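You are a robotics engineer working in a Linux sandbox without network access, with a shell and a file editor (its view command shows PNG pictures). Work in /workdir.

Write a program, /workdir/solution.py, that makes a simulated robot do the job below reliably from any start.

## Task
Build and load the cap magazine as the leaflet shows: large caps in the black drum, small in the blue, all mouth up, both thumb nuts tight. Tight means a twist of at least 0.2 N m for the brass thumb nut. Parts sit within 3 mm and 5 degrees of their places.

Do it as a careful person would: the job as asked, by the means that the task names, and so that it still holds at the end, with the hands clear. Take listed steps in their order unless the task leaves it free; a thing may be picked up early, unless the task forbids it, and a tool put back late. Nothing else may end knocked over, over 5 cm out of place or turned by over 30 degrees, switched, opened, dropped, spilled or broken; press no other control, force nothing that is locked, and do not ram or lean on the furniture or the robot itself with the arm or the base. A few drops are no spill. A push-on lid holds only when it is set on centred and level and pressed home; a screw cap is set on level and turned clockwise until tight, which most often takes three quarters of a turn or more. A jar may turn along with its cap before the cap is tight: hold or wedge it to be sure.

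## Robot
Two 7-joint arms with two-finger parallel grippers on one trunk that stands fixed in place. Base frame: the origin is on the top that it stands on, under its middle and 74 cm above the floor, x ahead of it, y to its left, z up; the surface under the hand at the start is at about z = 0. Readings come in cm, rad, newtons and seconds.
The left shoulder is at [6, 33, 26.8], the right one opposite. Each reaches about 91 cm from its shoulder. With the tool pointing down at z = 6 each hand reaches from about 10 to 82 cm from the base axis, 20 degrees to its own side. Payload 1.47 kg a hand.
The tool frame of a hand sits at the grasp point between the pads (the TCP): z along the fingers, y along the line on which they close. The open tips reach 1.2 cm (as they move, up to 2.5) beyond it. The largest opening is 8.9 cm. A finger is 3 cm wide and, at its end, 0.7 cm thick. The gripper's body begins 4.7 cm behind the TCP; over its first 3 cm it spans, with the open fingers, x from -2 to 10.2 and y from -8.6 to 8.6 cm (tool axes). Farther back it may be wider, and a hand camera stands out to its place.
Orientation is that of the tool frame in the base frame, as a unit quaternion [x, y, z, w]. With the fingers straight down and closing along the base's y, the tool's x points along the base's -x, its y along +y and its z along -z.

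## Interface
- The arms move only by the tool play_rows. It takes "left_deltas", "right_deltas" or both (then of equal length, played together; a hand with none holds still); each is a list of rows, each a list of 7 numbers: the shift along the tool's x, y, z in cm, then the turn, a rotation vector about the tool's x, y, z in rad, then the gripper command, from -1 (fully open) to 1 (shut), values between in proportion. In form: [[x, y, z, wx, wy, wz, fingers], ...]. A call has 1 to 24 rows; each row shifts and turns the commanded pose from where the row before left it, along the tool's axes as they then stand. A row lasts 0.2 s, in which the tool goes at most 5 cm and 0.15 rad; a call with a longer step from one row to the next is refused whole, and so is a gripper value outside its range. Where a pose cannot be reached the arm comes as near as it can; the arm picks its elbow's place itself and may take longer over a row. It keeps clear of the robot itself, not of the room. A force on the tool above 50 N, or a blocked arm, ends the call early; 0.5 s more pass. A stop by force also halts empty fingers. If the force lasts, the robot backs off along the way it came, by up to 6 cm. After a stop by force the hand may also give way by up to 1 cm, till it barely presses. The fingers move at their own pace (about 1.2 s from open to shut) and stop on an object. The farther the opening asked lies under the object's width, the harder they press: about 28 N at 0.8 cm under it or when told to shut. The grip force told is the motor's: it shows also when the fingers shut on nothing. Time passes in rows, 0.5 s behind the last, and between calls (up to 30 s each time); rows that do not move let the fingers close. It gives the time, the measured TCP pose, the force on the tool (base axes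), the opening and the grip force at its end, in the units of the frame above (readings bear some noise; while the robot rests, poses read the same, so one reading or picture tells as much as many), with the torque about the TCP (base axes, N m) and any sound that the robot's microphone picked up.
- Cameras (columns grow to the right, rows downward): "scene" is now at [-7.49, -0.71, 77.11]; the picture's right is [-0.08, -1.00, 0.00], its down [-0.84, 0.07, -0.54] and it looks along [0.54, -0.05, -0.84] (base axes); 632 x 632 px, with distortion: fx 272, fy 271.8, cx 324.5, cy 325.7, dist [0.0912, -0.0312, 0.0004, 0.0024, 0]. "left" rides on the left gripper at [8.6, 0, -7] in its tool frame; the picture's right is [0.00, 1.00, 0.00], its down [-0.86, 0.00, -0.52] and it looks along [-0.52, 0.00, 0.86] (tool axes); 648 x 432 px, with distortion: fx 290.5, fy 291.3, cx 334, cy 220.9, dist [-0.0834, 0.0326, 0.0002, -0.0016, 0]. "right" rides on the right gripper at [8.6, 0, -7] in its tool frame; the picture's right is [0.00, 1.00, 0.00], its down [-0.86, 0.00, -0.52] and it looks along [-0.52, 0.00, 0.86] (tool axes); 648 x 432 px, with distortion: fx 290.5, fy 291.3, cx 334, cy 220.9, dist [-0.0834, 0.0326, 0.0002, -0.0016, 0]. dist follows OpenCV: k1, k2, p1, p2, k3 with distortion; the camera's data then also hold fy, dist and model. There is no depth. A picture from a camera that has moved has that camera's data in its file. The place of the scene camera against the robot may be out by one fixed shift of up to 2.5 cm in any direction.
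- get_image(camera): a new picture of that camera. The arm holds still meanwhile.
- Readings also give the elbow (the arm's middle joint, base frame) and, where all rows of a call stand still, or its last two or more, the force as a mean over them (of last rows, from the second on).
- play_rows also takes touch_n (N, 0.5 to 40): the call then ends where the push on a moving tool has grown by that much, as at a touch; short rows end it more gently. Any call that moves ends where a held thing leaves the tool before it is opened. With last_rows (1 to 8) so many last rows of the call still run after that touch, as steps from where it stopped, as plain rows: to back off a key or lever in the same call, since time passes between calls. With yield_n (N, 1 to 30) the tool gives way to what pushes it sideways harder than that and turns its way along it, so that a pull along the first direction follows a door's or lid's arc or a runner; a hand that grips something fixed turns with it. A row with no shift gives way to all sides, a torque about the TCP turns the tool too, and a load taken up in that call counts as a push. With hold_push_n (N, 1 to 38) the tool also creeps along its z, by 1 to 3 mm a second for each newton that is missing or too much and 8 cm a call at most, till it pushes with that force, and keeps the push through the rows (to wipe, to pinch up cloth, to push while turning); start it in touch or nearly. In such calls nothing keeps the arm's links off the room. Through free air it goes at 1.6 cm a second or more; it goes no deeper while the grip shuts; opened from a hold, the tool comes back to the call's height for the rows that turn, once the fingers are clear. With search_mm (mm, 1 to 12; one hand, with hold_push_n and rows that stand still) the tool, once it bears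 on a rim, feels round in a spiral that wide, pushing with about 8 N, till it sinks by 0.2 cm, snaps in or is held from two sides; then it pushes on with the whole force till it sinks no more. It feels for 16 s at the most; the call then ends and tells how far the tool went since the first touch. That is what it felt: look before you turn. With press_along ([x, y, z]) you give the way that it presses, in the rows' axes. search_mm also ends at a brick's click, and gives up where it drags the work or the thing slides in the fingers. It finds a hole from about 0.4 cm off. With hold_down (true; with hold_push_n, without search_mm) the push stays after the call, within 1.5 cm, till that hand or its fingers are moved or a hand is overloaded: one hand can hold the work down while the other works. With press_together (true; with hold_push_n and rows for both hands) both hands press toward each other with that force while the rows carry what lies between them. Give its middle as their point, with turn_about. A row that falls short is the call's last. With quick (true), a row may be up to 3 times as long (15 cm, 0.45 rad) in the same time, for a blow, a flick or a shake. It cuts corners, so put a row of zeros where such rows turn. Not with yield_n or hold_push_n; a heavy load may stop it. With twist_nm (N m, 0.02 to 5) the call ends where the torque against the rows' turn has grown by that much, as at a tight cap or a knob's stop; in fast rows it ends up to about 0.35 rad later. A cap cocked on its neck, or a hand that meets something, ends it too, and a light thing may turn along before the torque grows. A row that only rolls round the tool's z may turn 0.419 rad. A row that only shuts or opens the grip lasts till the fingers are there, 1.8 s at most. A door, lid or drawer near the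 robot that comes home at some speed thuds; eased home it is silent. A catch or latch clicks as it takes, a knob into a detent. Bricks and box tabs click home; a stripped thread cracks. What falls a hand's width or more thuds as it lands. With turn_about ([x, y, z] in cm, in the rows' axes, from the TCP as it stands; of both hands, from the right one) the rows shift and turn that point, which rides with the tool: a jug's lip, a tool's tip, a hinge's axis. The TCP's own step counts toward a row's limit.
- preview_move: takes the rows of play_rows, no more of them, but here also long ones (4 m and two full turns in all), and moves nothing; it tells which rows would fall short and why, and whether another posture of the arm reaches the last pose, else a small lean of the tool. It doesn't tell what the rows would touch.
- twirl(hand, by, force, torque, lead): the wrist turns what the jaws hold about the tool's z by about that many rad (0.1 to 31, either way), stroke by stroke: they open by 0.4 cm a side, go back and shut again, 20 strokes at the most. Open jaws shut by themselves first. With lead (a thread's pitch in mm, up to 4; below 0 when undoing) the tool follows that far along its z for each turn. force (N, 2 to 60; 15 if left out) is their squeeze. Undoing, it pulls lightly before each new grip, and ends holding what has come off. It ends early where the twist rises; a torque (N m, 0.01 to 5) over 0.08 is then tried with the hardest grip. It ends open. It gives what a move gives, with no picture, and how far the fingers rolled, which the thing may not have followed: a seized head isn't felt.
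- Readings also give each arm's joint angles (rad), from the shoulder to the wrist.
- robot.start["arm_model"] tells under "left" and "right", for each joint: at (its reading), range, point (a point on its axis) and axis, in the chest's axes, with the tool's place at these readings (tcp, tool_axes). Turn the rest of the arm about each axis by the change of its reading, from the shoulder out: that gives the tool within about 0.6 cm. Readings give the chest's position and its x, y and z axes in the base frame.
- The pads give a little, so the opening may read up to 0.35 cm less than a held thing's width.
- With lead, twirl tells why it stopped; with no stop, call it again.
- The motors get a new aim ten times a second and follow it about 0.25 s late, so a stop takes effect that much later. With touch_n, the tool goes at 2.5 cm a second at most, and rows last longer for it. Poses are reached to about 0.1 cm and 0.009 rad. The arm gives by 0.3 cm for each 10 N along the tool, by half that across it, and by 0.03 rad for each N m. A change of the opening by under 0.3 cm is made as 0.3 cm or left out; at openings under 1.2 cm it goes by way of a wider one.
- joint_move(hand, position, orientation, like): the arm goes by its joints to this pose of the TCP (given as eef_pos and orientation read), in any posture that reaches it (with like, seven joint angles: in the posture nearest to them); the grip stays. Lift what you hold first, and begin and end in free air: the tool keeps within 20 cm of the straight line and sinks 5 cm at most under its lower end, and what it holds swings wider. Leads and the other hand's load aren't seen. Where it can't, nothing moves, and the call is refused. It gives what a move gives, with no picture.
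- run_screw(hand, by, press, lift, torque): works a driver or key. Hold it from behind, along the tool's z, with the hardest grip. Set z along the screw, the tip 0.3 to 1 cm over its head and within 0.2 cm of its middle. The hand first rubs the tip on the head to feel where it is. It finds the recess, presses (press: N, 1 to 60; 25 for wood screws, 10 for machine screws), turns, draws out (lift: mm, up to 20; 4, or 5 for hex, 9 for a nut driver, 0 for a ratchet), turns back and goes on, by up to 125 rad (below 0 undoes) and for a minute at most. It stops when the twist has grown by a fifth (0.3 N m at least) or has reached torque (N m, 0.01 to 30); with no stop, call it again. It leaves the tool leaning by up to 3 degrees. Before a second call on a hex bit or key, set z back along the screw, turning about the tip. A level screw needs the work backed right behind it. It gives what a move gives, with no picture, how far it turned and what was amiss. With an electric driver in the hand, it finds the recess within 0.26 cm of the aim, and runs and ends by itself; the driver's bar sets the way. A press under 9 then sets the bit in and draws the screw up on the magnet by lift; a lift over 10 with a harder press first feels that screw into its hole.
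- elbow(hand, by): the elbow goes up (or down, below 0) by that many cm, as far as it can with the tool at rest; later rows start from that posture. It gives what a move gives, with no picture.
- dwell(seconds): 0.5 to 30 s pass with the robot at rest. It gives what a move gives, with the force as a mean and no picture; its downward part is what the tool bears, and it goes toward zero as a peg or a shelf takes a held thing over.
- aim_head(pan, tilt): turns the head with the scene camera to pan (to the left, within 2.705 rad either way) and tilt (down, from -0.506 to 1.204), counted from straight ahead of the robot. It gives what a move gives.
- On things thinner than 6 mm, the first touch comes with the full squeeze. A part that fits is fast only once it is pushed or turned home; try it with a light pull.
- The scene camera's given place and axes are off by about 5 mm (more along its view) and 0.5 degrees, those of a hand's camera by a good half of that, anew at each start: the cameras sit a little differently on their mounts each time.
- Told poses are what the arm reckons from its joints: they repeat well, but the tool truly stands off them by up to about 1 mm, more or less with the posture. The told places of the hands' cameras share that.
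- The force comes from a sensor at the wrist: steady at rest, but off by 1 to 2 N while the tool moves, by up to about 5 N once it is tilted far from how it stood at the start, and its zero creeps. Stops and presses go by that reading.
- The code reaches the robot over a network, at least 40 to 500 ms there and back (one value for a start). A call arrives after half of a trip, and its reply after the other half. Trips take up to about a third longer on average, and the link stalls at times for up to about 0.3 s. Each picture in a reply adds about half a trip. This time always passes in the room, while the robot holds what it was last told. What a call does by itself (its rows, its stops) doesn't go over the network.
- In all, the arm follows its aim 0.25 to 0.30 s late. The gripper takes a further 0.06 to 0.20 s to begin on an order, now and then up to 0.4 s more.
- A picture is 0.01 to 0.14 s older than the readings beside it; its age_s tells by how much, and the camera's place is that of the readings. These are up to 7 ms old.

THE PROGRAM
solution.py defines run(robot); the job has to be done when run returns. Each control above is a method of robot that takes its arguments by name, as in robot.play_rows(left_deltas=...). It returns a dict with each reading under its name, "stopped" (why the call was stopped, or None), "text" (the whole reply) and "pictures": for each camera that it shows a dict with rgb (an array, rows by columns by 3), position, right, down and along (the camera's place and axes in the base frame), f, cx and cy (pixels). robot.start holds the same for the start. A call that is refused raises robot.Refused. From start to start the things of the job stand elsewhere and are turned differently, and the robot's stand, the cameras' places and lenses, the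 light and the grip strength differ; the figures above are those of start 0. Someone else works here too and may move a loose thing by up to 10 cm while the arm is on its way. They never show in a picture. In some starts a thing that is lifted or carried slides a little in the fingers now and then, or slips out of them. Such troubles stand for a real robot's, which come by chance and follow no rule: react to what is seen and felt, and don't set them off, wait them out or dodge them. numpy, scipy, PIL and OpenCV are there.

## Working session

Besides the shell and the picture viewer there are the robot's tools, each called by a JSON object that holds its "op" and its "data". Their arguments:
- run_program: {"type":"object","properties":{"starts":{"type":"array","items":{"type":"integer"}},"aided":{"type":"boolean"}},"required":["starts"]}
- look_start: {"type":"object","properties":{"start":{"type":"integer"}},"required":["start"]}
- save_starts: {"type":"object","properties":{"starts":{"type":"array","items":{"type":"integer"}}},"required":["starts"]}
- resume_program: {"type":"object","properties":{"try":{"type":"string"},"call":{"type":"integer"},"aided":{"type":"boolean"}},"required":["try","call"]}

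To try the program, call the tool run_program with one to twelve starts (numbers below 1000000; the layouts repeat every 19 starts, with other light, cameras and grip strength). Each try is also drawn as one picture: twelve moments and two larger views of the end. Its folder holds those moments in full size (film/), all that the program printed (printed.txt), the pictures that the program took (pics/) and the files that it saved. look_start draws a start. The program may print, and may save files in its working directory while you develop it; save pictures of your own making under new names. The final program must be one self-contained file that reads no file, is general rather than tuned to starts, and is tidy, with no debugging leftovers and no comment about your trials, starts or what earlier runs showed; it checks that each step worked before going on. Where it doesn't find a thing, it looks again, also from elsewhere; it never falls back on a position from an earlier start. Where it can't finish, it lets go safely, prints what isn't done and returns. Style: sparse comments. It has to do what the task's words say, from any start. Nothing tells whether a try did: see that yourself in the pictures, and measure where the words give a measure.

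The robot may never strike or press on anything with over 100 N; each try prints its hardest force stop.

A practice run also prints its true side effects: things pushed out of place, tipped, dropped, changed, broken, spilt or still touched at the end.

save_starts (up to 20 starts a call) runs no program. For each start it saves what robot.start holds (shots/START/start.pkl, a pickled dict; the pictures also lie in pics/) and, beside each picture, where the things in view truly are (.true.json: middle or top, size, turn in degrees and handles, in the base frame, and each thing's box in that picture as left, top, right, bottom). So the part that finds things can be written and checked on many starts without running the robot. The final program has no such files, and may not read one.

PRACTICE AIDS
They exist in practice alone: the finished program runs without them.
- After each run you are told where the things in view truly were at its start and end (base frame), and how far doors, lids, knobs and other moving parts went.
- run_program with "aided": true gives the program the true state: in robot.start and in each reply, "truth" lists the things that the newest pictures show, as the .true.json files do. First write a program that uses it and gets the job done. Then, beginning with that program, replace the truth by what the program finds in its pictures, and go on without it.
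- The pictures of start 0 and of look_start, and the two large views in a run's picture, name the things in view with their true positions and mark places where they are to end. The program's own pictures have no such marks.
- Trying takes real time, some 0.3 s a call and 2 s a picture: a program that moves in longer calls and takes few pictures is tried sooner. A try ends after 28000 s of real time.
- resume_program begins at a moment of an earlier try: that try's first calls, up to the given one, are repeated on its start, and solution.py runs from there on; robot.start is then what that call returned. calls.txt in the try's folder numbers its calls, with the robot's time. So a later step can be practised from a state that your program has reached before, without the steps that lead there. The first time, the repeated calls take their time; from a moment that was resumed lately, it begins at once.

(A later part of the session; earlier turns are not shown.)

```bash
cd /workdir && cat src/d_finding.py src/f_table.py
```

```text
def find_base(view):
    """The orange plate, or None. Which way round it lies is left open."""
    orange = ramp(view.colour[..., 0] - view.colour[..., 2], 0.3, 0.9)
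    for blob in view.blobs(orange)[:6]:
        pose, short, long = view.footprint(blob, BASE_TOP)
        if 10 < short < 17 and 22 < long < 31:
            pose, score, _ = view.fit(pose, [BASE.body], slides(1.0, 0.06), orange)
            if score > 0.35:
                return pose
    return None


def find_leaflet(view, base):
    """The base turned so that its x points to the leaflet, and the middle of the leaflet's front foot."""
    face = [LEAFLET[LEAFLET[:, 0] < LEAFLET_LEAN / 2 + 0.1]]
    fits = []
    for bench in (base, base @ yawed(np.pi)):
        for ahead, aside in itertools.product((22, 28), (-8, 0, 8)):
            start = bench @ frame((ahead, aside, 0))
            pose, score, _ = view.fit(start, face, slides(4, 0.1), 1 - view.tints["table"], gap=1.5)
            fits.append((score, bench, pose))
    score, bench, pose = max(fits, key=lambda fit: fit[0])
    return (bench, pose) if score > 0.3 else None


def find_screws(view, bench, reach=0.3):
    """Index and measured place of each of the base's screws that shows clearly."""
    found = []
    for index, screw in enumerate(SCREWS):
        pose, score, seen = view.fit(bench @ frame(screw), [SCREW], slides(reach), -view.colour[..., 0], gap=1.3)
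        if score > 0.3 and seen > 0.9 and unit(place_of(view.eye) - place_of(pose))[2] > 0.55:
            found.append((index, place_of(pose)))
    return found


def calibrate(sights, bench):
    """Adjusts the base's pose, and each hand's offset and camera mount, to sights (hand, view, screw, pixel)."""
    hands = sorted({sight[0] for sight in sights})

    def unpack(x):
        fixes = {hand: (frame((*m[6:], 0)), frame(m[:3], m[3:6])) for hand, m in zip(hands, x[3:].reshape(-1, 8))}
        return bench @ frame((x[0], x[1], 0), x[2] * UP), fixes

    def errors(x):
        pose, fixes = unpack(x)
        out = [(x[3:].reshape(-1, 8) / (0.8, 0.8, 0.8, 0.015, 0.015, 0.015, 0.3, 0.3)).ravel()]
        for hand, view, index, pixel in sights:
            view.correct(*fixes[hand])
            out.append(view.project(carried(pose, SCREWS)[index]) - pixel)
        return np.concatenate(out)

    x = np.zeros(3 + 8 * len(hands))
    for loss in ("soft_l1", "cauchy"):
        x = least_squares(errors, x, loss=loss, f_scale=0.7, x_scale="jac").x
    return (*unpack(x), np.median(abs(errors(x))))


def fit_cover(view, knob):
    """Turns the faint pane about its knob till its outline fits."""
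    poses = knob @ yawed(np.arange(0, np.pi, 0.05))
    gap = max(1.5, 0.3 * view.scale(place_of(knob)))
    pose = max(poses, key=lambda p: view.rate(p, *view.contour(p, PANE[:1]), view.colour, gap)[0])
    return view.fit(pose, PANE, slides(0.4, 0.05))


def facing(view, pose):
    return dot(pose[:3, 2], unit(place_of(view.eye) - place_of(pose)))


def hollow_match(view, kind, pose):
    """From -1 to 1: whether a cap's deep red hollow shows where this pose has its mouth."""
    hollow, body = view.tints["hollow"], view.shadow(carried(pose, kind.body)) & (view.open > 0)
    mouth = view.shadow(carried(pose, kind.edges[1]), 1) & body & (facing(view, pose) > 0.1)

    def peak(area):
        return np.percentile(hollow[area], 88) if area.sum() > 5 else 0.0

    return (2 * peak(mouth) - 1) * ramp(facing(view, pose), 0.1, 0.5) - peak(body & ~mouth)


def fit_round(view, kinds, pixel, floor):
    """The cap or nut, upright or fallen over, that best explains a patch: score, share in sight, thing."""
    def attempt(kind, pitch, heading=0.0):
        lift = kind.radius if pitch == np.pi / 2 else kind.height / 2
        start = frame(view.ground(pixel, floor + lift)) @ yawed(heading) @ pitched(pitch)
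        ways = slides(0.4 * kind.radius, 0.35 * (pitch == np.pi / 2))
        pose, score, seen = view.fit(start @ frame((0, 0, -kind.height / 2)), [kind.body], ways,
                                     view.tints["metal"], gap=1.2)
        hollow = hollow_match(view, kind, pose) if kind in CAPS else -2.0 * (pitch > 0)
        doubt = pitch * (0.035 + 0.08 * (1 - seen)) - hollow * (0.12 if hollow > 0 else 0.04)
        return (score - doubt) * (seen > 0.35), score, seen, Thing(kind, pose)

    fits = [attempt(kind, 0.0) for kind in kinds]
    if max(fit[0] for fit in fits) < 0.76:
        fits += [attempt(kind, np.pi) for kind in kinds]
        fits += [attempt(kind, np.pi / 2, heading) for kind in kinds for heading in np.arange(6) * np.pi / 3]
    return max(fits, key=lambda fit: fit[0])[1:]


def fit_flat(view, kind, pixel, floor):
    """A drum, a holder or the cover's knob fitted to a patch: score, share in sight, thing."""
    lift = 2.0 if kind is COVER else 1.0
    start = frame(view.ground(pixel, floor + lift) - lift * UP)
    ways = slides(0.4 * kind.radius, 0.4 * (kind is HOLDER))
    fits = [view.fit(start @ yawed(yaw), [kind.body], ways, view.tints[kind.tint], gap=1.2)
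            for yaw in np.arange(4 if kind is HOLDER else 1) * np.pi / 4]
    pose, score, seen = max(fits, key=lambda fit: fit[1] * (fit[2] > 0.55))
    return score, seen, Thing(kind, pose)


def identify(view, kinds, pixel, depth, floor):
    """The thing on a floor that best explains a patch around a pixel, with depth pixels to the patch's edge."""
    spot = view.ground(pixel, floor + 1)
    size = depth / view.scale(spot)
    core = pixel + depth * box((-0.6, -0.3, 0, 0.3, 0.6), (-0.6, -0.3, 0, 0.3, 0.6), (0,))[:, :2]
    if kinds[0].tint in METALS:
        tint = max(METALS, key=lambda name: view.sample(view.tints[name], core).sum())
        kinds = [kind for kind in kinds if kind.tint == tint and 0.45 < size / kind.radius < 3]
        bright = np.median(view.sample(view.warmth, core)) > 0.3 + 0.2 * (floor > 0)
        fits = [fit_round(view, kinds, pixel, floor)] if kinds and bright else []
    else:
        fits = [fit_flat(view, kind, pixel, floor) for kind in kinds if 0.35 < size / kind.radius < 1.5]
    score, seen, thing = max(fits, key=lambda fit: fit[0], default=(0, 0, None))
    if seen < 0.55 or score < (0.33 if floor else 0.42):
        return None
    rim = view.project(lathe((thing.kind.radius + 1.8, 0), at=thing.middle))
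    if not floor and (view.sample(view.tints["table"], rim) * view.sample(view.open, rim)).mean() < 0.25:
        return None
    if thing.kind is COVER:
        thing.pose, outline, _ = fit_cover(view, thing.pose)
        if outline < 0.33:
            return None
    thing.quality = score * seen * min(1.0, view.scale(spot) / 14)
    return thing


def find_things(view, kinds, floor_under):
    """The things of these kinds in a view; floor_under gives a pixel's floor, or None to pass it over."""
    things = []
    for tint in ("metal", "blue", "dark", "white"):
        wanted = [kind for kind in kinds if kind.tint == tint or tint == "metal" and kind.tint in METALS]
        for blob in view.blobs(view.tints[tint]) if wanted else ():
            spot = view.ground(blob.mean(0))
            if np.linalg.norm(spot - place_of(view.eye)) > 60 or cv2.contourArea(blob) < 0.4 * view.scale(spot) ** 2:
                continue
            patch = cv2.fillPoly(np.zeros(view.size, np.uint8), [blob], 1)
            for _ in range(3):
                depth = cv2.distanceTransform(np.pad(patch, 1), cv2.DIST_L2, 5)[1:-1, 1:-1]
                peak = np.array(np.unravel_index(depth.argmax(), depth.shape)[::-1], float)
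                core = np.argwhere(depth > 0.8 * depth.max())[:, ::-1]
                pixel = core[np.linalg.norm(core - peak, axis=1) <= depth.max()].mean(0) if len(core) else peak
                floor = floor_under(pixel) if depth.max() > 2 else None
                thing = None if floor is None else identify(view, wanted, pixel, depth.max(), floor)
                if thing is None:
                    break
                things.append(thing)
                patch[view.shadow(carried(thing.pose, thing.kind.body), 2)] = 0
    return things


def fit_leaning(shades, kind, pose):
    """Fits a drum or the cover with any lean and turn, from a pose that has its body about right."""
    colours = {view: view.colour for view in shades}
    shifts, turns = np.split(np.eye(6), 2)
    pose = fit_all(shades, pose, [kind.body], shifts * kind.radius ** 0.5 * 0.6, 1.5)[0]
    pivot, steps = carried(pose, [kind.body.mean(0)])[0], np.linspace(-0.6, 0.6, 9)
    leans = frame(pivot, box(steps, steps, (0,))) @ frame(-pivot)
    if kind is COVER:
        starts = pose @ yawed(np.arange(0, np.pi, 0.06))
        scores = np.array([rate_all(colours, start, leans @ start, PANE[:1], 4.0)[0] for start in starts])
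        start, lean = np.unravel_index(scores.argmax(), scores.shape)
        pose = leans[lean] @ starts[start]
    else:
        for _ in range(2):
            pose = fit_all(shades, pose, [kind.body], np.vstack([0.6 * shifts, 0.4 * turns[:2]]), 1.5)[0]
        poses = pose @ yawed(np.linspace(0, kind.period, 15))
        pose = max(poses, key=lambda p: rate_all(colours, p, p, kind.edges[1:], 2.5)[0])
    for ways in (0.08 * turns, 0.3 * shifts, 0.04 * turns, 0.15 * shifts):
        pose, score, seen = fit_all(colours, pose, kind.edges, ways)
    return pose, score * (seen > 0.5)


def find_leaning(views, kind, near):
    """A drum or the cover that has fallen near a place, onto whatever it may be, as several views show it."""
    for view in views:
        view.grade()
    shades = {view: view.tints[kind.tint] for view in views}
    steps = np.arange(-15, 15, 0.6 if kind is COVER else 1.5)
    poses = frame(near + box(steps, steps, np.arange(0, 6.5, 1.5)))
    scores, seen = rate_all(shades, frame(near), poses, [kind.body], 0.7 * np.diff(steps)[0] * views[0].scale(near))
    scores, fits = scores * (seen > 0.55), []
    for _ in range(4 if kind is COVER else 1):
        start = poses[scores.argmax()]
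        scores[apart(poses, start) < 2] = 0
        fits.append(fit_leaning(shades, kind, start))
    pose, score = max(fits, key=lambda fit: fit[1])
    return Thing(kind, pose, score)


def fit_level(view, kind, pose):
    """Fits a thing closely by sliding and turning it on what it rests on; gives its pose and score."""
    if kind in DRUMS:
        poses = pose @ yawed(np.linspace(-0.5, 0.5, 15) * kind.period)
        pose = max(poses, key=lambda p: view.rate(p, *view.contour(p, kind.edges[1:]), view.colour, 2.5)[0])
    side = facing(view, pose)
    edges = kind.edges if side > 0.3 else kind.edges[:1] + kind.under * int(side < -0.3)
    turn = 0.04 if kind.period else 0.12 * (abs(pose[2, 2]) < 0.5)
    pose, score, seen = view.fit(pose, edges, slides(0.2, turn))
    return pose, score * (seen > 0.4)


def refine(view, thing):
    """A thing's pose and score after a close fit; a nut may turn out to stand the other way up."""
    poses = [thing.pose]
    if thing.kind is NUT and abs(thing.pose[2, 2]) > 0.5:
        flipped = thing.pose @ frame((0, 0, NUT.height)) @ pitched(np.pi)
        poses.append(view.fit(flipped, [NUT.body], slides(0.5), view.tints["metal"], gap=1.2)[0])
    return max((fit_level(view, thing.kind, pose) for pose in poses), key=lambda fit: fit[1])


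def fit_held(view, kind, pose):
    """Where a thing sits between the pads, in which it may have slid or turned."""
    ways = np.array([(0, 0, 0.5, 0, 0, 0)] + [(0, 0, 0, 0, 0, 0.08)] * (kind.period > 0))
    found, score, _ = view.fit(pose, kind.edges, ways)
    before, _ = view.rate(pose, *view.contour(pose, kind.edges), view.colour, 1.0)
    return found if score > max(0.35, before + 0.1 * (kind in CAPS)) and found[2, 3] < pose[2, 3] + 0.2 else pose


def gleams(view, kind, pose):
    """Whether the top of a cap or a nut in this pose shows as metal."""
    if view.tints is None:
        view.grade()
    ring = view.project(carried(pose, lathe((0.6 * kind.radius, kind.height))))
    return view.sample(view.tints["brass" if kind is NUT else "metal"], ring).mean() > 0.5


def sits(view, seat, within=0.25):
    """Whether a view shows a part in its seat."""
    kind = seat.kind
    if kind in CAPS:
        pose, score, seen = view.fit(seat.pose, [lathe((kind.radius, kind.height)), kind.edges[1]], slides(0.2))
        score *= seen > 0.6 and gleams(view, kind, pose)
    else:
        pose, score = fit_level(view, kind, seat.pose)
    turn = wrap(yaw_of(pose) - yaw_of(seat.pose), kind.period) if kind.period else 0.0
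    return score > kind.clear and apart(pose, seat.pose) < within and abs(turn) < 0.07


# What is known about the table.

WALL = 47.0


def prisms_of(kind, pose):
    x, y, z = place_of(pose)
    if pose[2, 2] > 0.999:
        return [(x, y, yaw_of(pose), *solid[:3], -1, z + solid[3]) for solid in kind.solids]
    body = carried(pose, np.vstack([kind.body, kind.shell]))
    (x, y), sides, angle = cv2.minAreaRect(body[:, :2].astype(np.float32))
    corner = min(sides) / 4
    return [(x, y, np.radians(angle), *(np.divide(sides, 2) - corner), corner, -1, body[:, 2].max())]


def beside(spots, prisms):
    """The distance over the table from each spot to the nearest of the prisms."""
    flat = np.array(prisms, float).reshape(-1, 8) * (1, 1, 1, 1, 1, 1, 0, 0) + (0, 0, 0, 0, 0, 0, -99, 99)
    return clearance(np.insert(spots, 3, 0, axis=-1)[..., None, :], flat, 99.0)


class Table:
    def __init__(self, bench, leaflet):
        self.bench = bench
        self.leaflet = np.linalg.inv(bench) @ leaflet
        self.loose, self.seats = [], []
        self.spots = carried(bench, box(np.arange(-40, 45, 3.0), np.arange(-62, 63, 3.0), (0,)))
        self.bare = np.zeros(len(self.spots), bool)
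        self.unseen = np.ones(len(self.spots), bool)

    @property
    def posts(self):
        return self.bench @ frame(box((0,), (-POST_OFFSET, POST_OFFSET), (0,)))

    def lay_out(self, blue_end):
        """Works out the places of all parts, in the leaflet's order."""
        posts = self.posts[::int(blue_end)]
        self.seats = [Seat(kind, raised(post, BASE_TOP)) for kind, post in zip(DRUMS, posts)]
        for kind, floor, post in zip(CAPS, POCKET_FLOORS, posts):
            pockets = sorted(raised(post @ POCKETS, floor), key=lambda pocket: apart(pocket, self.bench).round(1))
            self.seats += [Seat(kind, pocket, mouth=BASE_TOP + DISC_TOP) for pocket in pockets]
        self.seats += [Seat(COVER, raised(self.bench, POST_TOP)), *[Seat(NUT, raised(p, NUT_FOOT)) for p in posts]]

    @property
    def mounted(self):
        return [seat for seat in self.seats if seat.filled]

    def like(self, kind):
        return [thing for thing in self.loose if thing.kind is kind]

    def missing(self, kinds, counts=lambda thing: True):
        things = [*filter(counts, self.loose), *self.mounted]
        return [kind for kind in kinds if sum(t.kind is kind for t in things) < kind.count]

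    def furniture(self):
        def prism(pose, *size):
            return (*place_of(pose)[:2], yaw_of(pose), *size)

        found = [*prisms_of(BASE, self.bench), prism(self.bench @ frame((WALL + 50, 0, 0)), 50, 200, 0, -1, 200)]
        for post in self.posts:
            found += [prism(post, 0, 0, 0.8, -1, POST_TOP), prism(post, 0, 0, 0.45, -1, STUD_TOP)]
        for share in np.arange(8) / 8:
            front = share * LEAFLET_LEAN
            step = self.bench @ self.leaflet @ frame(((front + LEAFLET_DEPTH) / 2, 0, 0))
            found.append(prism(step, (LEAFLET_DEPTH - front) / 2, 21.5, 0.7, -1, (share + 0.15) * LEAFLET_TOP))
        return np.array(found)

    def obstacles(self, without=None):
        things = [t for t in self.loose + self.mounted if t is not without]
        return np.vstack([self.furniture(), KEEP_OUT, *[prisms_of(t.kind, t.pose) for t in things]])

    def ledges(self):
        """The flat tops on which a dropped part may come to lie, highest first."""
        flat = [Thing(BASE, self.bench), *[t for t in self.loose + self.mounted if t.kind.period and t.upright]]
        return sorted((prisms_of(t.kind, t.pose)[0] for t in flat), key=lambda prism: -prism[-1])

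    def floor_under(self, view, pixel):
        for ledge in self.ledges():
            if beside(view.ground(pixel, ledge[-1] + 0.7), ledge) < 0.1:
                return ledge[-1]
        return None

    def absorb(self, view):
        """Brings the list of loose things up to date from a view."""
        view.hide([carried(self.bench @ self.leaflet, LEAFLET * (1, 1.03, 1.05))])
        view.hide([slab(hx + r - 0.3, hy + r - 0.3, r - 0.3, *np.linspace(low, high, 4)) + (x, y, 0)
                   for x, y, _, hx, hy, r, low, high in np.vstack([MAST[:4], COLUMNS])])
        view.hide([carried(seat.pose, seat.kind.body) for seat in self.mounted if not seat.kind.period])
        whole, base = view.open.copy(), carried(self.bench, BASE.body)
        view.hide([base, *[carried(seat.pose, seat.kind.edges[0]) for seat in self.mounted]])
        view.grade()
        found = find_things(view, LOOSE, lambda pixel: 0.0)
        ledges = self.ledges()
        self.merge(view, [t for t in found if t.kind.period or beside(t.middle, ledges) > 0])
        self.note_seen(view)
        view.open = whole
        self.find_strays(view, view.shadow(base, 2))
        view.open = whole

    def find_strays(self, view, base):
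        """Looks for the parts that are not on the table on top of the magazine and of other things."""
        kinds = self.missing({seat.kind: None for seat in self.seats}, lambda thing: thing.on_table)
        if not kinds:
            return
        view.open = view.open.copy()
        for seat in self.seats:
            if seat.kind in kinds and seat.kind in CAPS and not seat.filled and sits(view, seat):
                seat.filled = True
                view.hide([carried(seat.pose, seat.kind.body)])
                self.loose = [thing for thing in self.loose if not self.same_place(thing, seat)]
            if seat.kind in kinds and seat.kind is NUT and not seat.filled:
                perched = Thing(NUT, raised(seat.pose, NUT_RUN))
                if gleams(view, NUT, perched.pose) and sits(view, perched):
                    view.hide([carried(perched.pose, NUT.body)])
                    self.merge(view, [perched])
            if seat.filled and seat.kind in DRUMS:
                base &= ~view.shadow(carried(seat.pose, seat.kind.body * (0.97, 0.97, 1)))
            if seat.filled and seat.kind.period:
                view.tints[seat.kind.tint][view.shadow(carried(seat.pose, seat.kind.body), 3)] = 0
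        view.discount(base)
        view.hide([carried(post, POST) for post in self.posts])
        view.hide([carried(t.pose, t.kind.body) for t in self.loose if t.on_table and not t.kind.period])
        self.merge(view, find_things(view, kinds, lambda pixel: self.floor_under(view, pixel)))

    def merge(self, view, found):
        for old in list(self.loose):
            rivals = [new for new in found if self.same_place(old, new)]
            if rivals:
                new = max(rivals, key=lambda thing: thing.quality)
                moved = np.linalg.norm(old.middle - new.middle) > 0.8 and new.quality > 0.45
                if new.quality > 0.85 * old.quality or moved:
                    new.disturbed = old.disturbed or moved
                    self.loose.remove(old)
                else:
                    found = [thing for thing in found if thing is not new]
            elif self.is_gone(view, old):
                self.loose.remove(old)
        self.loose += found

    def note_seen(self, view):
        pixels = view.project(self.spots)
        sharp = np.linalg.norm(self.spots - place_of(view.eye), axis=1) < 50
        sharp &= (self.spots - place_of(view.eye)) @ view.eye[:3, 2] > 1
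        clear = cv2.erode(view.open, np.ones((15, 15)))
        self.unseen &= ~(sharp & (view.sample(clear, pixels) > 0.9))
        self.bare |= sharp & (view.sample(clear * view.tints["table"], pixels) > 0.6)

    @staticmethod
    def same_place(a, b):
        gap = np.linalg.norm((a.middle - b.middle)[:2])
        if a.kind is b.kind:
            return gap < 1.2 * a.kind.solids[0][2] + a.kind.solids[0][3] / 4 + 2 * a.kind.solids[0][0]
        return gap < 1.1

    @staticmethod
    def is_gone(view, thing):
        ray = thing.middle - place_of(view.eye)
        if np.linalg.norm(ray) > 50 or ray @ view.eye[:3, 2] < 3:
            return False
        area = view.shadow(carried(thing.pose, thing.kind.body)) & (view.open > 0)
        if area.sum() < 1.5 * (thing.kind.radius * view.scale(thing.middle)) ** 2:
            return False
        return view.tints[thing.kind.tint][area].mean() < 0.3

    def doubt(self, place, reach):
        """Has the table around a place looked at again."""
        self.unseen |= np.linalg.norm((self.spots - place)[:, :2], axis=1) < reach

    def forget(self, thing):
        if thing in self.loose:
            self.loose.remove(thing)
        self.doubt(thing.middle, 14)
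```

```bash
cd /workdir && cat src/e_arm.py src/g_moves.py
```

```text
# The robot.

SHOULDERS = {"left": np.array([6.0, 33.0, 26.8]), "right": np.array([6.0, -33.0, 26.8])}
JOINT_LOW = np.array([-1.4, -1.25, -1.0, -0.5, -2.6, 0.3, -2.85])
JOINT_HIGH = np.array([2.9, 1.9, 1.0, 3.1, 2.6, 2.5, 2.85])
CAMERA = np.array([8.6, 0.0, -7.0])
OPEN = 8.8
PAD = 1.5
# Prisms: x, y, yaw, half x, half y, corner radius, bottom, top.
MAST = np.array([(0, 0, 0, 0, 0, 5.2, 0, 5.5), (-2, 0, 0, 8.8, 2, 0.9, 5, 11), (-1.5, 0, 0, 1, 0, 2.7, 5, 24),
                 (-5, 0, 0, 2, 0, 3, 24, 46), (-8, 0, 0, 2, 0, 3.5, 46, 70), (-8, 0, 0, 2, 3, 7, 68, 90)], float)
COLUMNS = np.array([(x, y, 0, 0, 0, *size) for x, y, _ in SHOULDERS.values()
                    for size in ((6.4, 0, 1.5), (5.3, 0, 17), (7.5, 17, 34))], float)
KEEP_OUT = np.vstack([MAST, COLUMNS, [(x, y, 0, 0, 0, 7.2, 0, 3) for x, y, _ in SHOULDERS.values()]])


class Trouble(Exception):
    """A step went wrong in a way that another attempt may put right."""


class Refusal(Trouble):
    """The robot would not do what was asked, and has not moved."""


def unhindered(stopped):
    if stopped:
        raise Trouble(stopped)


def hand_down(yaw=0.0, tilt=0.0):
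    """Fingers down; the camera is toward the robot at yaw 0 and sinks as the tilt grows."""
    return yawed(yaw) @ pitched(np.pi - np.asarray(tilt, float))


def tip_length(width):
    return np.interp(width, (2.2, 3.1, 4.4, 6.7, 8.9), (2.51, 2.47, 2.35, 1.96, 1.22))


def finger_clouds(width):
    """Convex pieces of the gripper that its own camera sees, in the tool frame."""
    half, tip = width / 2, tip_length(width)
    clouds = [box((-2.1, 2.1), (-4.4, 4.4), (-4.9, -7))]
    for s in (-1, 1):
        clouds += [box((-PAD, PAD), (s * half, s * (half + 0.65)), (tip, tip - 4.3)),
                   box((-1, 1), (s * half, s * (half + 1.2)), (tip - 1.2, tip - 4.3)),
                   np.r_[box((-PAD, PAD), (s * half, s * (half + 1.6)), (tip - 3.9, tip - 5.3)),
                         box((-PAD, PAD), (s * 1.2, s * 3), (-6.5,))],
                   np.r_[box((-0.8, 0.8), (s * half, s * (half + 1.6)), (tip - 4.4,)),
                         box((-0.8, 0.8), (s * (0.75 * half + 5.1),), (-4.2 - 0.1 * width, -5.4))]]
    return clouds


def hand_balls(width):
    """Points and balls (x, y, z, radius) that cover the hand, in the tool frame."""
    half, tip = width / 2, tip_length(width)
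    side = [(x, y, tip - z, 0) for x, y, z in box(np.linspace(-PAD, PAD, 5), (half, half + 0.65), (0, 0.9))]
    side += [(x, y, tip - z, 0) for x, y, z in box((-PAD, PAD), (half, half + 0.65), (1.8, 2.8, 3.8))]
    side += [(x, half + 1.2, tip - z, 0) for x in (-1, 0, 1) for z in (1.1, 2.4)]
    side += [(x, half + 0.7, tip - 4.7, 1.0) for x in (-0.6, 0.6)]
    side += [(0, half + 2.3, -4.3, 1.1), (0, 0.75 * half + 4.1, -5.3, 1.1), (0, 2.3, -7, 2.4), (0, 1.2, -10.5, 3.2),
             (0, 1, -14, 3.8), (0, 4.6, -15, 1.6), (-1.1, 3.9, -5.5, 1), (1.1, 3.9, -5.5, 1), (-5.3, 1.3, -8.3, 0.4)]
    middle = [(0, 0, -7, 2.3), (9.4, 0, -8.3, 2.0), (6.3, 0, -11, 1.2), (-3.8, 0, -9.9, 2.0), (0, 0, -18, 4.2),
              (0, 0, -22.5, 4.6), (0, 0, -27, 5.0)]
    return np.array(side + [(x, -y, z, r) for x, y, z, r in side] + middle)


def posture(side, poses):
    """Joint angles with the elbow up, and their slack (below 0 if out of reach)."""
    shoulder, along = SHOULDERS[side], poses[..., :3, 2]
    upper, fore = np.hypot(5.25, 29.3), np.hypot(7.75, 34.25)
    flange = place_of(poses) - 24.7 * along - shoulder
    crank = unit(cross(cross(UP, place_of(poses) - shoulder), -along))
    for _ in range(8):
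        wrist = flange - 7.6 * crank
        span, out = np.linalg.norm(wrist, axis=-1), unit(wrist * (1, 1, 0))
        lean = np.arctan2(dot(wrist, out), wrist[..., 2])
        first = lean - np.arccos(np.clip((upper ** 2 + span ** 2 - fore ** 2) / (2 * upper * span), -1, 1))
        second = lean + np.arccos(np.clip((fore ** 2 + span ** 2 - upper ** 2) / (2 * fore * span), -1, 1))
        second = second + np.arctan2(7.75, 34.25)
        forearm = out * np.sin(second)[..., None] + UP * np.cos(second)[..., None]
        across = cross(UP, out)
        hinge = unit(cross(forearm, along))
        hinge = hinge * np.sign(dot(hinge, across))[..., None]
        crank = cross(along, hinge)

    def angle(a, b, axis):
        return np.arctan2(dot(cross(a, b), axis), dot(a, b))

    sign = -1 if side == "left" else 1
    lift = first - np.arctan2(5.25, 29.3)
    joints = np.stack([sign * np.arctan2(out[..., 1], out[..., 0]), lift, 0 * lift, second - lift,
                       sign * angle(across, hinge, forearm), angle(forearm, along, hinge),
                       sign * angle(crank, poses[..., :3, 0], along)], -1)
    room = np.minimum(upper + fore - 0.8 - span, dot(flange, out) - 10)
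    room = np.where(np.linalg.norm(flange - 7.6 * crank - wrist, axis=-1) < 0.2, room, -1)
    return joints, np.minimum(room / 4, np.minimum(joints - JOINT_LOW, JOINT_HIGH - joints).min(-1) / 0.3)


def placed_balls(poses, balls):
    centres = carried(poses, balls[:, :3])
    return np.concatenate([centres, np.broadcast_to(balls[:, 3:], centres.shape[:-1] + (1,))], -1)


def clearance(balls, prisms, within=5.0):
    """Least gap between each set of balls and any of the prisms, as far as it is within a distance."""
    sets = balls.reshape(-1, *balls.shape[-2:])
    low = (sets[..., :3] - sets[..., 3:]).min(0, initial=np.inf)[:, None] - within
    high = (sets[..., :3] + sets[..., 3:]).max(0, initial=-np.inf)[:, None] + within
    reach = (np.hypot(prisms[:, 3], prisms[:, 4]) + prisms[:, 5])[:, None]
    near = (low < np.c_[prisms[:, :2] + reach, prisms[:, 7]]) & (high > np.c_[prisms[:, :2] - reach, prisms[:, 6]])
    ball, prism = np.nonzero(near.all(-1))
    x, y, yaw, half_x, half_y, corner, bottom, top = prisms[prism].astype(np.float32).T
    at_x, at_y, at_z, radius = np.moveaxis(balls.astype(np.float32), -1, 0)[..., ball]
    dx, dy = at_x - x, at_y - y
    u, v = abs(dx * np.cos(yaw) + dy * np.sin(yaw)) - half_x, abs(dy * np.cos(yaw) - dx * np.sin(yaw)) - half_y

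    def outside(a, b):
        return np.hypot(np.maximum(a, 0), np.maximum(b, 0)) + np.minimum(np.maximum(a, b), 0)

    return (outside(outside(u, v) - corner, np.maximum(at_z - top, bottom - at_z)) - radius).min(-1, initial=within)


def line(start, end, stride, spin=None):
    """Evenly spaced poses after start up to end; spin is the turn about the vertical, which may be the long way."""
    spin = wrap(yaw_of(end) - yaw_of(start)) if spin is None else spin
    rest = turn_of(np.linalg.inv(start) @ yawed(-spin) @ end)
    shift = place_of(end) - place_of(start)
    count = max(np.linalg.norm(shift) / stride, (abs(spin) + np.linalg.norm(rest)) / min(0.14, 0.04 * stride + 0.01))
    share = np.linspace(0, 1, int(count) + 2)[1:]
    poses = yawed(share * spin) @ start @ frame(turn=np.outer(share, rest))
    poses[:, :3, 3] = place_of(start) + np.outer(share, shift)
    return poses


class Arm:
    def __init__(self, robot, side, readings):
        self.robot, self.side, self.readings = robot, side, readings
        self.model = {key: np.array(value, float) for key, value in robot.start["arm_model"][side].items()}
        self.tool = frame(self.model["tcp"], Rotation.from_matrix(self.model["tool_axes"].T).as_rotvec())
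        self.offset = self.mount = np.eye(4)
        self.opening = OPEN

    @property
    def pose(self):
        turn = Rotation.from_quat(self.readings[self.side + "_orientation"]).as_rotvec()
        return self.offset @ frame(self.readings[self.side + "_eef_pos"], turn)

    @property
    def width(self):
        return self.readings[self.side + "_width"]

    @property
    def joints(self):
        return np.array(self.readings[self.side + "_joint angles"])

    @property
    def holds(self):
        return self.width > self.opening + 0.35

    def call(self, control, **arguments):
        try:
            reply = getattr(self.robot, control)(**arguments)
        except self.robot.Refused as refusal:
            raise Refusal(f"{control} was refused: {refusal}") from refusal
        self.readings.update(reply)
        return reply.get("stopped")

    def rows(self, poses):
        steps = np.linalg.inv(np.concatenate([[self.pose], poses[:-1]])) @ poses
        fingers = np.clip(1 - (self.opening + 0.04) / 4.44, -1, 1)
        return np.c_[place_of(steps), turn_of(steps), np.full(len(steps), fingers)].round(6).tolist()

    def follow(self, poses, **options):
        """Plays rows through the poses; gives the reason if that was stopped."""
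        rows = self.rows(poses)
        for first in range(0, len(rows), 24):
            stopped = self.call("play_rows", **{self.side + "_deltas": rows[first:first + 24]}, **options)
            if stopped:
                return stopped
        return None

    def reaches(self, goal):
        """Whether the robot will let the tool go straight to a pose."""
        preview = self.robot.preview_move(**{self.side + "_deltas": self.rows(goal[None])})
        return "fall short" not in preview["text"]

    def slide(self, goal, stride=3.0, **options):
        return self.follow(line(self.pose, goal, stride), **options)

    def lower(self, goal, stride, **options):
        """Comes straight down to a pose; gives the height by which it stays short."""
        drop = self.pose[2, 3] - goal[2, 3]
        self.follow(raised(goal, np.linspace(drop, 0, int(abs(drop) / stride) + 2)[1:]), **options)
        return self.pose[2, 3] - goal[2, 3]

    def feel(self, width_mm, force):
        down = -self.pose[2, :3]
        self.follow(self.pose[None], hold_push_n=force, search_mm=width_mm, press_along=down.tolist())

    def open(self, opening):
        if abs(opening - self.width) > 0.3:
            self.grip(opening)
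        self.opening = opening

    def grip(self, opening):
        self.opening = opening
        self.follow(self.pose[None])

    def swing(self, goal):
        return self.call("joint_move", hand=self.side, position=(place_of(goal) - place_of(self.offset)).tolist(),
                         orientation=Rotation.from_matrix(goal[:3, :3]).as_quat().tolist(),
                         like=posture(self.side, goal)[0].tolist())

    def chain(self, joints):
        """For joint angles: a point on each joint's axis, the axes, and the tool's pose."""
        points, axes = self.model["point"], self.model["axis"]
        links = frame(points, (joints - self.model["at"])[..., None] * axes) @ frame(-points)
        moved = frame(SHOULDERS[self.side] * UP)
        for k in range(7):
            moved = links[..., k, :, :] = moved @ links[..., k, :, :]
        return carried(links, points[:, None])[..., 0, :], dot(links[..., :3, :3], axes[:, None]), moved @ self.tool

    def track(self, joints, poses):
        """The joint angles that rows through these poses bring about, or None if the arm can't follow."""
        path = []
        for pose in poses:
            for _ in range(2):
                points, axes, tool = self.chain(joints)
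                error = np.r_[(place_of(pose) - place_of(tool)) / 100, turn_of(pose @ np.linalg.inv(tool))]
                lever = np.c_[cross(axes, place_of(tool) - points) / 100, axes]
                joints = joints + lever @ np.linalg.solve(lever.T @ lever + 1e-5 * np.eye(6), error)
            if abs(error).max() > 0.004 or (abs(joints - self.model["range"].T) < 0.08).any():
                return None
            path.append(joints)

    def drift(self, joints, pose):
        """How far the upper arm has strayed from its usual posture."""
        return abs(joints - posture(self.side, pose)[0])[:3].max()

    def arc(self, joints, goal):
        """The joint angles along a swing to a pose, or None if that would stray too far to be allowed."""
        end, slack = posture(self.side, goal)
        path = np.linspace(joints, end, int(abs(end - joints).max() / 0.04) + 12)
        places = place_of(self.chain(path)[2])
        sag = places[[0, -1], 2].min() - places[:, 2].min()
        bulge = np.linalg.norm(places - np.linspace(places[0], places[-1], len(path)), axis=1).max()
        return path if slack > 0 and sag < 3.5 and bulge < 17 else None

    def balls(self, joints, width, load=()):
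        """Balls that cover the arm, its hand and the points of a load."""
        points, axes, tool = self.chain(joints)
        upper, elbow, wrist = np.moveaxis(points, -2, 0)[2:5]
        outer, back, aside = np.moveaxis(axes, -2, 0)[3:6] * np.sign(SHOULDERS[self.side][1])
        links = [(upper, 5.5), (elbow, 5.5), (elbow + 6.3 * outer, 5.3), (wrist + 27 * back, 6),
                 (wrist + 27 * back + 6 * outer, 5.3), (wrist + 18 * back, 5), (wrist + 9 * back + 4 * aside, 5.3),
                 (wrist + 6 * aside, 5), (wrist, 5.8)]
        links = np.stack([np.insert(centre, 3, radius, axis=-1) for centre, radius in links], -2)
        hand = np.vstack([hand_balls(width), np.insert(np.reshape(load, (-1, 3)), 3, 0, axis=1)])
        return np.concatenate([placed_balls(tool, hand), links], -2)

    def prisms(self, pose):
        """The arm in a pose, as an obstacle to the other one."""
        balls = [*self.balls(posture(self.side, pose)[0], OPEN), (*SHOULDERS[self.side], 7.5)]
        return np.array([(x, y, 0, 0, 0, r + 2, z - r - 1, z + r + 1) for x, y, z, r in balls if r > 1.5])

    def look(self):
        """A picture from the hand's camera, taken once the arm has come to rest."""
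        for _ in range(3):
            before = place_of(self.pose)
            self.call("get_image", camera=self.side)
            if np.linalg.norm(place_of(self.pose) - before) < 0.22:
                break
        view = View(self.readings["pictures"][self.side])
        view.correct(self.offset, self.mount)
        view.hide([carried(self.pose, cloud) for cloud in finger_clouds(self.width)])
        return view


# Getting about.

SPINS = np.arange(24) * np.pi / 12
LIFT = 4.2


class Mover:
    """Moves one arm at a time over the table while the other one is parked."""

    def __init__(self, robot):
        self.robot = robot
        self.readings = dict(robot.start)
        self.arms = [Arm(robot, side, self.readings) for side in SHOULDERS]
        self.active = None
        self.table = None
        self.berths, self.troubles = {}, []

    def other(self, arm):
        return self.arms[1 - self.arms.index(arm)]

    @staticmethod
    def folded(arm, outward):
        bearing = outward * np.sign(SHOULDERS[arm.side][1])
        return frame(SHOULDERS[arm.side] * (1, 1, 0)) @ yawed(bearing) @ frame((31, 0, 39)) @ hand_down(np.pi)

    def parking(self, arm):
        """A pose in which an arm is out of the other's way, and the room that it takes there."""
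        if arm not in self.berths:
            walls = np.vstack([self.table.furniture(), MAST])
            poses = [self.folded(arm, outward) for outward in (1.1, 0.5, 0.0)]
            pose = next((p for p in poses if self.gaps(arm, posture(arm.side, p)[0], OPEN, walls) > 4), poses[-1])
            self.berths[arm] = pose, arm.prisms(pose)
        return self.berths[arm]

    def park(self):
        self.go(self.active, self.parking(self.active)[0])

    def use(self, arm):
        if self.active not in (arm, None):
            self.park()
        self.active = arm

    def obstacles(self, arm, without=None):
        return np.vstack([self.table.obstacles(without), self.parking(self.other(arm))[1]])

    @staticmethod
    def gaps(arm, joints, width, obstacles, load=(), skim=False):
        """The room around the arm at these joint angles; with skim, what it stays just above doesn't count."""
        balls = arm.balls(joints, width, load)
        lowest = balls[..., 2] - balls[..., 3]
        if skim:
            obstacles = obstacles[obstacles[:, 7] > lowest.min() - 0.08]
        return np.minimum(clearance(balls, obstacles), (lowest + (balls[..., 3] == 0)).min(-1))

    def strain(self, arm, poses, width, obstacles, rise=0.0):
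        """What it costs to come straight down to each pose; infinite where that can't be done."""
        cost = np.zeros(len(poses))
        for lifted in {0.0, rise}:
            joints, slack = posture(arm.side, raised(poses, lifted))
            cost += np.where(slack > 0, 0.6 * (1 - np.clip(slack, 0, 1)) ** 2 + 6 * ramp(joints[:, 0], 1.2, 1.7), np.inf)
            able = np.isfinite(cost)
            if able.any():
                gap = self.gaps(arm, joints[able], width, obstacles, skim=True)
                cost[able] += np.where(gap > 0.05, 4 * (1 - np.clip(gap / 0.9, 0, 1)) ** 2, np.inf)
        return cost

    def travel(self, arm, poses):
        """Roughly the seconds that it takes to get to each pose."""
        start = arm.pose if self.active in (arm, None) else self.parking(arm)[0]
        roll = abs(posture(arm.side, poses)[0][..., 6] - posture(arm.side, start)[0][6])
        change = 4.0 * (self.active not in (arm, None))
        return np.linalg.norm(place_of(poses) - place_of(start), axis=-1) / 25 + roll + change

    def ways(self, arm, start, goal, by_rows):
        """Lists of legs (end, spin) to try, the better ones first; a leg without a spin is a swing by the joints."""
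        def level(pose, height):
            return raised(pose, max(0.0, height - pose[2, 3]))

        top = max(start[2, 3], goal[2, 3])
        heights = [0, *(top + np.array([0, 1.5, 3, 6, 10])), *[h for h in (24, 32, 39) if h > top + 12]]
        short = wrap(yaw_of(goal) - yaw_of(start))
        manners = [(short, short - 2 * np.pi * np.sign(short)), (None,)]
        for spins in manners if by_rows else manners[::-1]:
            for height, spin in itertools.product(heights, spins):
                yield [(level(start, height), 0.0), (level(goal, height), spin), (goal, 0.0)]
        for bearing, height, first, last in itertools.product((0.0, -0.5), (39, 22), (0, 14, 30), (0, 14, 30)):
            hub = raised(self.folded(arm, bearing), height - 39)
            yield [(level(start, first), 0.0), (hub, None), (level(goal, last), None), (goal, 0.0)]

    def way(self, arm, goal, load, refused):
        """The legs (start, end, spin) of a way that is as clear as a margin asks, or else as its ends are."""
        obstacles, width = self.obstacles(arm), max(arm.width, arm.opening)
        ends = self.gaps(arm, np.array([arm.joints, posture(arm.side, goal)[0]]), width, obstacles, load).min()
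        by_rows = dot(arm.pose[:3, 2], goal[:3, 2]) > 0.6 and (len(load) > 0 or self.travel(arm, goal) < 0.7)
        for share, way in itertools.product((1.0, 0.45), self.ways(arm, arm.pose, goal, by_rows)):
            legs, start, joints = [], arm.pose, arm.joints
            for end, spin in way:
                if np.allclose(start, end, atol=0.01):
                    continue
                if spin is None and (len(refused) > 2 or any(np.allclose(end, to, atol=2) for to in refused)):
                    break
                path = arm.arc(joints, end) if spin is None else arm.track(joints, line(start, end, 1.2, spin))
                margin = min(share * (1.8 if spin is None else 1.1), ends - 0.15)
                if path is None or arm.drift(path[-1], end) > max(0.7, arm.drift(joints, start) + 0.15):
                    break
                if self.gaps(arm, path, width, obstacles, load).min() < margin:
                    break
                legs.append((start, end, spin))
                start, joints = end, path[-1]
            else:
                return legs
        raise Trouble("there is no free way")

    def go(self, arm, goal, load=(), refused=()):
        """Moves the tool, and the points of a load given in its frame, to a pose."""
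        self.use(arm)
        for swings, legs in itertools.groupby(self.way(arm, goal, load, refused), lambda leg: leg[2] is None):
            if swings:
                for _, end, _ in legs:
                    try:
                        unhindered(arm.swing(end))
                    except Refusal:
                        return self.go(arm, goal, load, (*refused, end))
            else:
                poses = np.concatenate([line(a, b, 3.5 if len(load) else 4.5, spin) for a, b, spin in legs])
                unhindered(arm.follow(np.concatenate([poses, poses[-1:]])))
        if np.linalg.norm(place_of(arm.pose) - place_of(goal)) > 1.0:
            raise Trouble("the arm fell short")

    def lookout(self, arms, target, distance, roll=None):
        """An arm and its pose for looking down at a target from a distance."""
        options = []
        for arm, tilt in itertools.product(arms, (-0.35, 0.0, -0.6, 0.3)):
            poses = frame(target) @ hand_down(SPINS, tilt) @ frame(-CAMERA - distance * np.array([-0.45, 0, 0.89]))
            cost = self.strain(arm, poses, OPEN, self.obstacles(arm)) + 2.5 * abs(tilt + 0.3)
            joints = posture(arm.side, poses)[0]
            cost += 5 * (self.gaps(arm, joints, OPEN, self.obstacles(arm)) < 2.5)
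            if roll is None:
                cost += 0.3 * self.travel(arm, poses)
            else:
                cost += 3 * abs(joints[:, 6] - roll)
            options.append((cost.min(), arm, poses[cost.argmin()]))
        cost, arm, pose = min(options, key=lambda option: option[0])
        if not np.isfinite(cost):
            raise Trouble("there is no place to look from")
        return arm, pose
```

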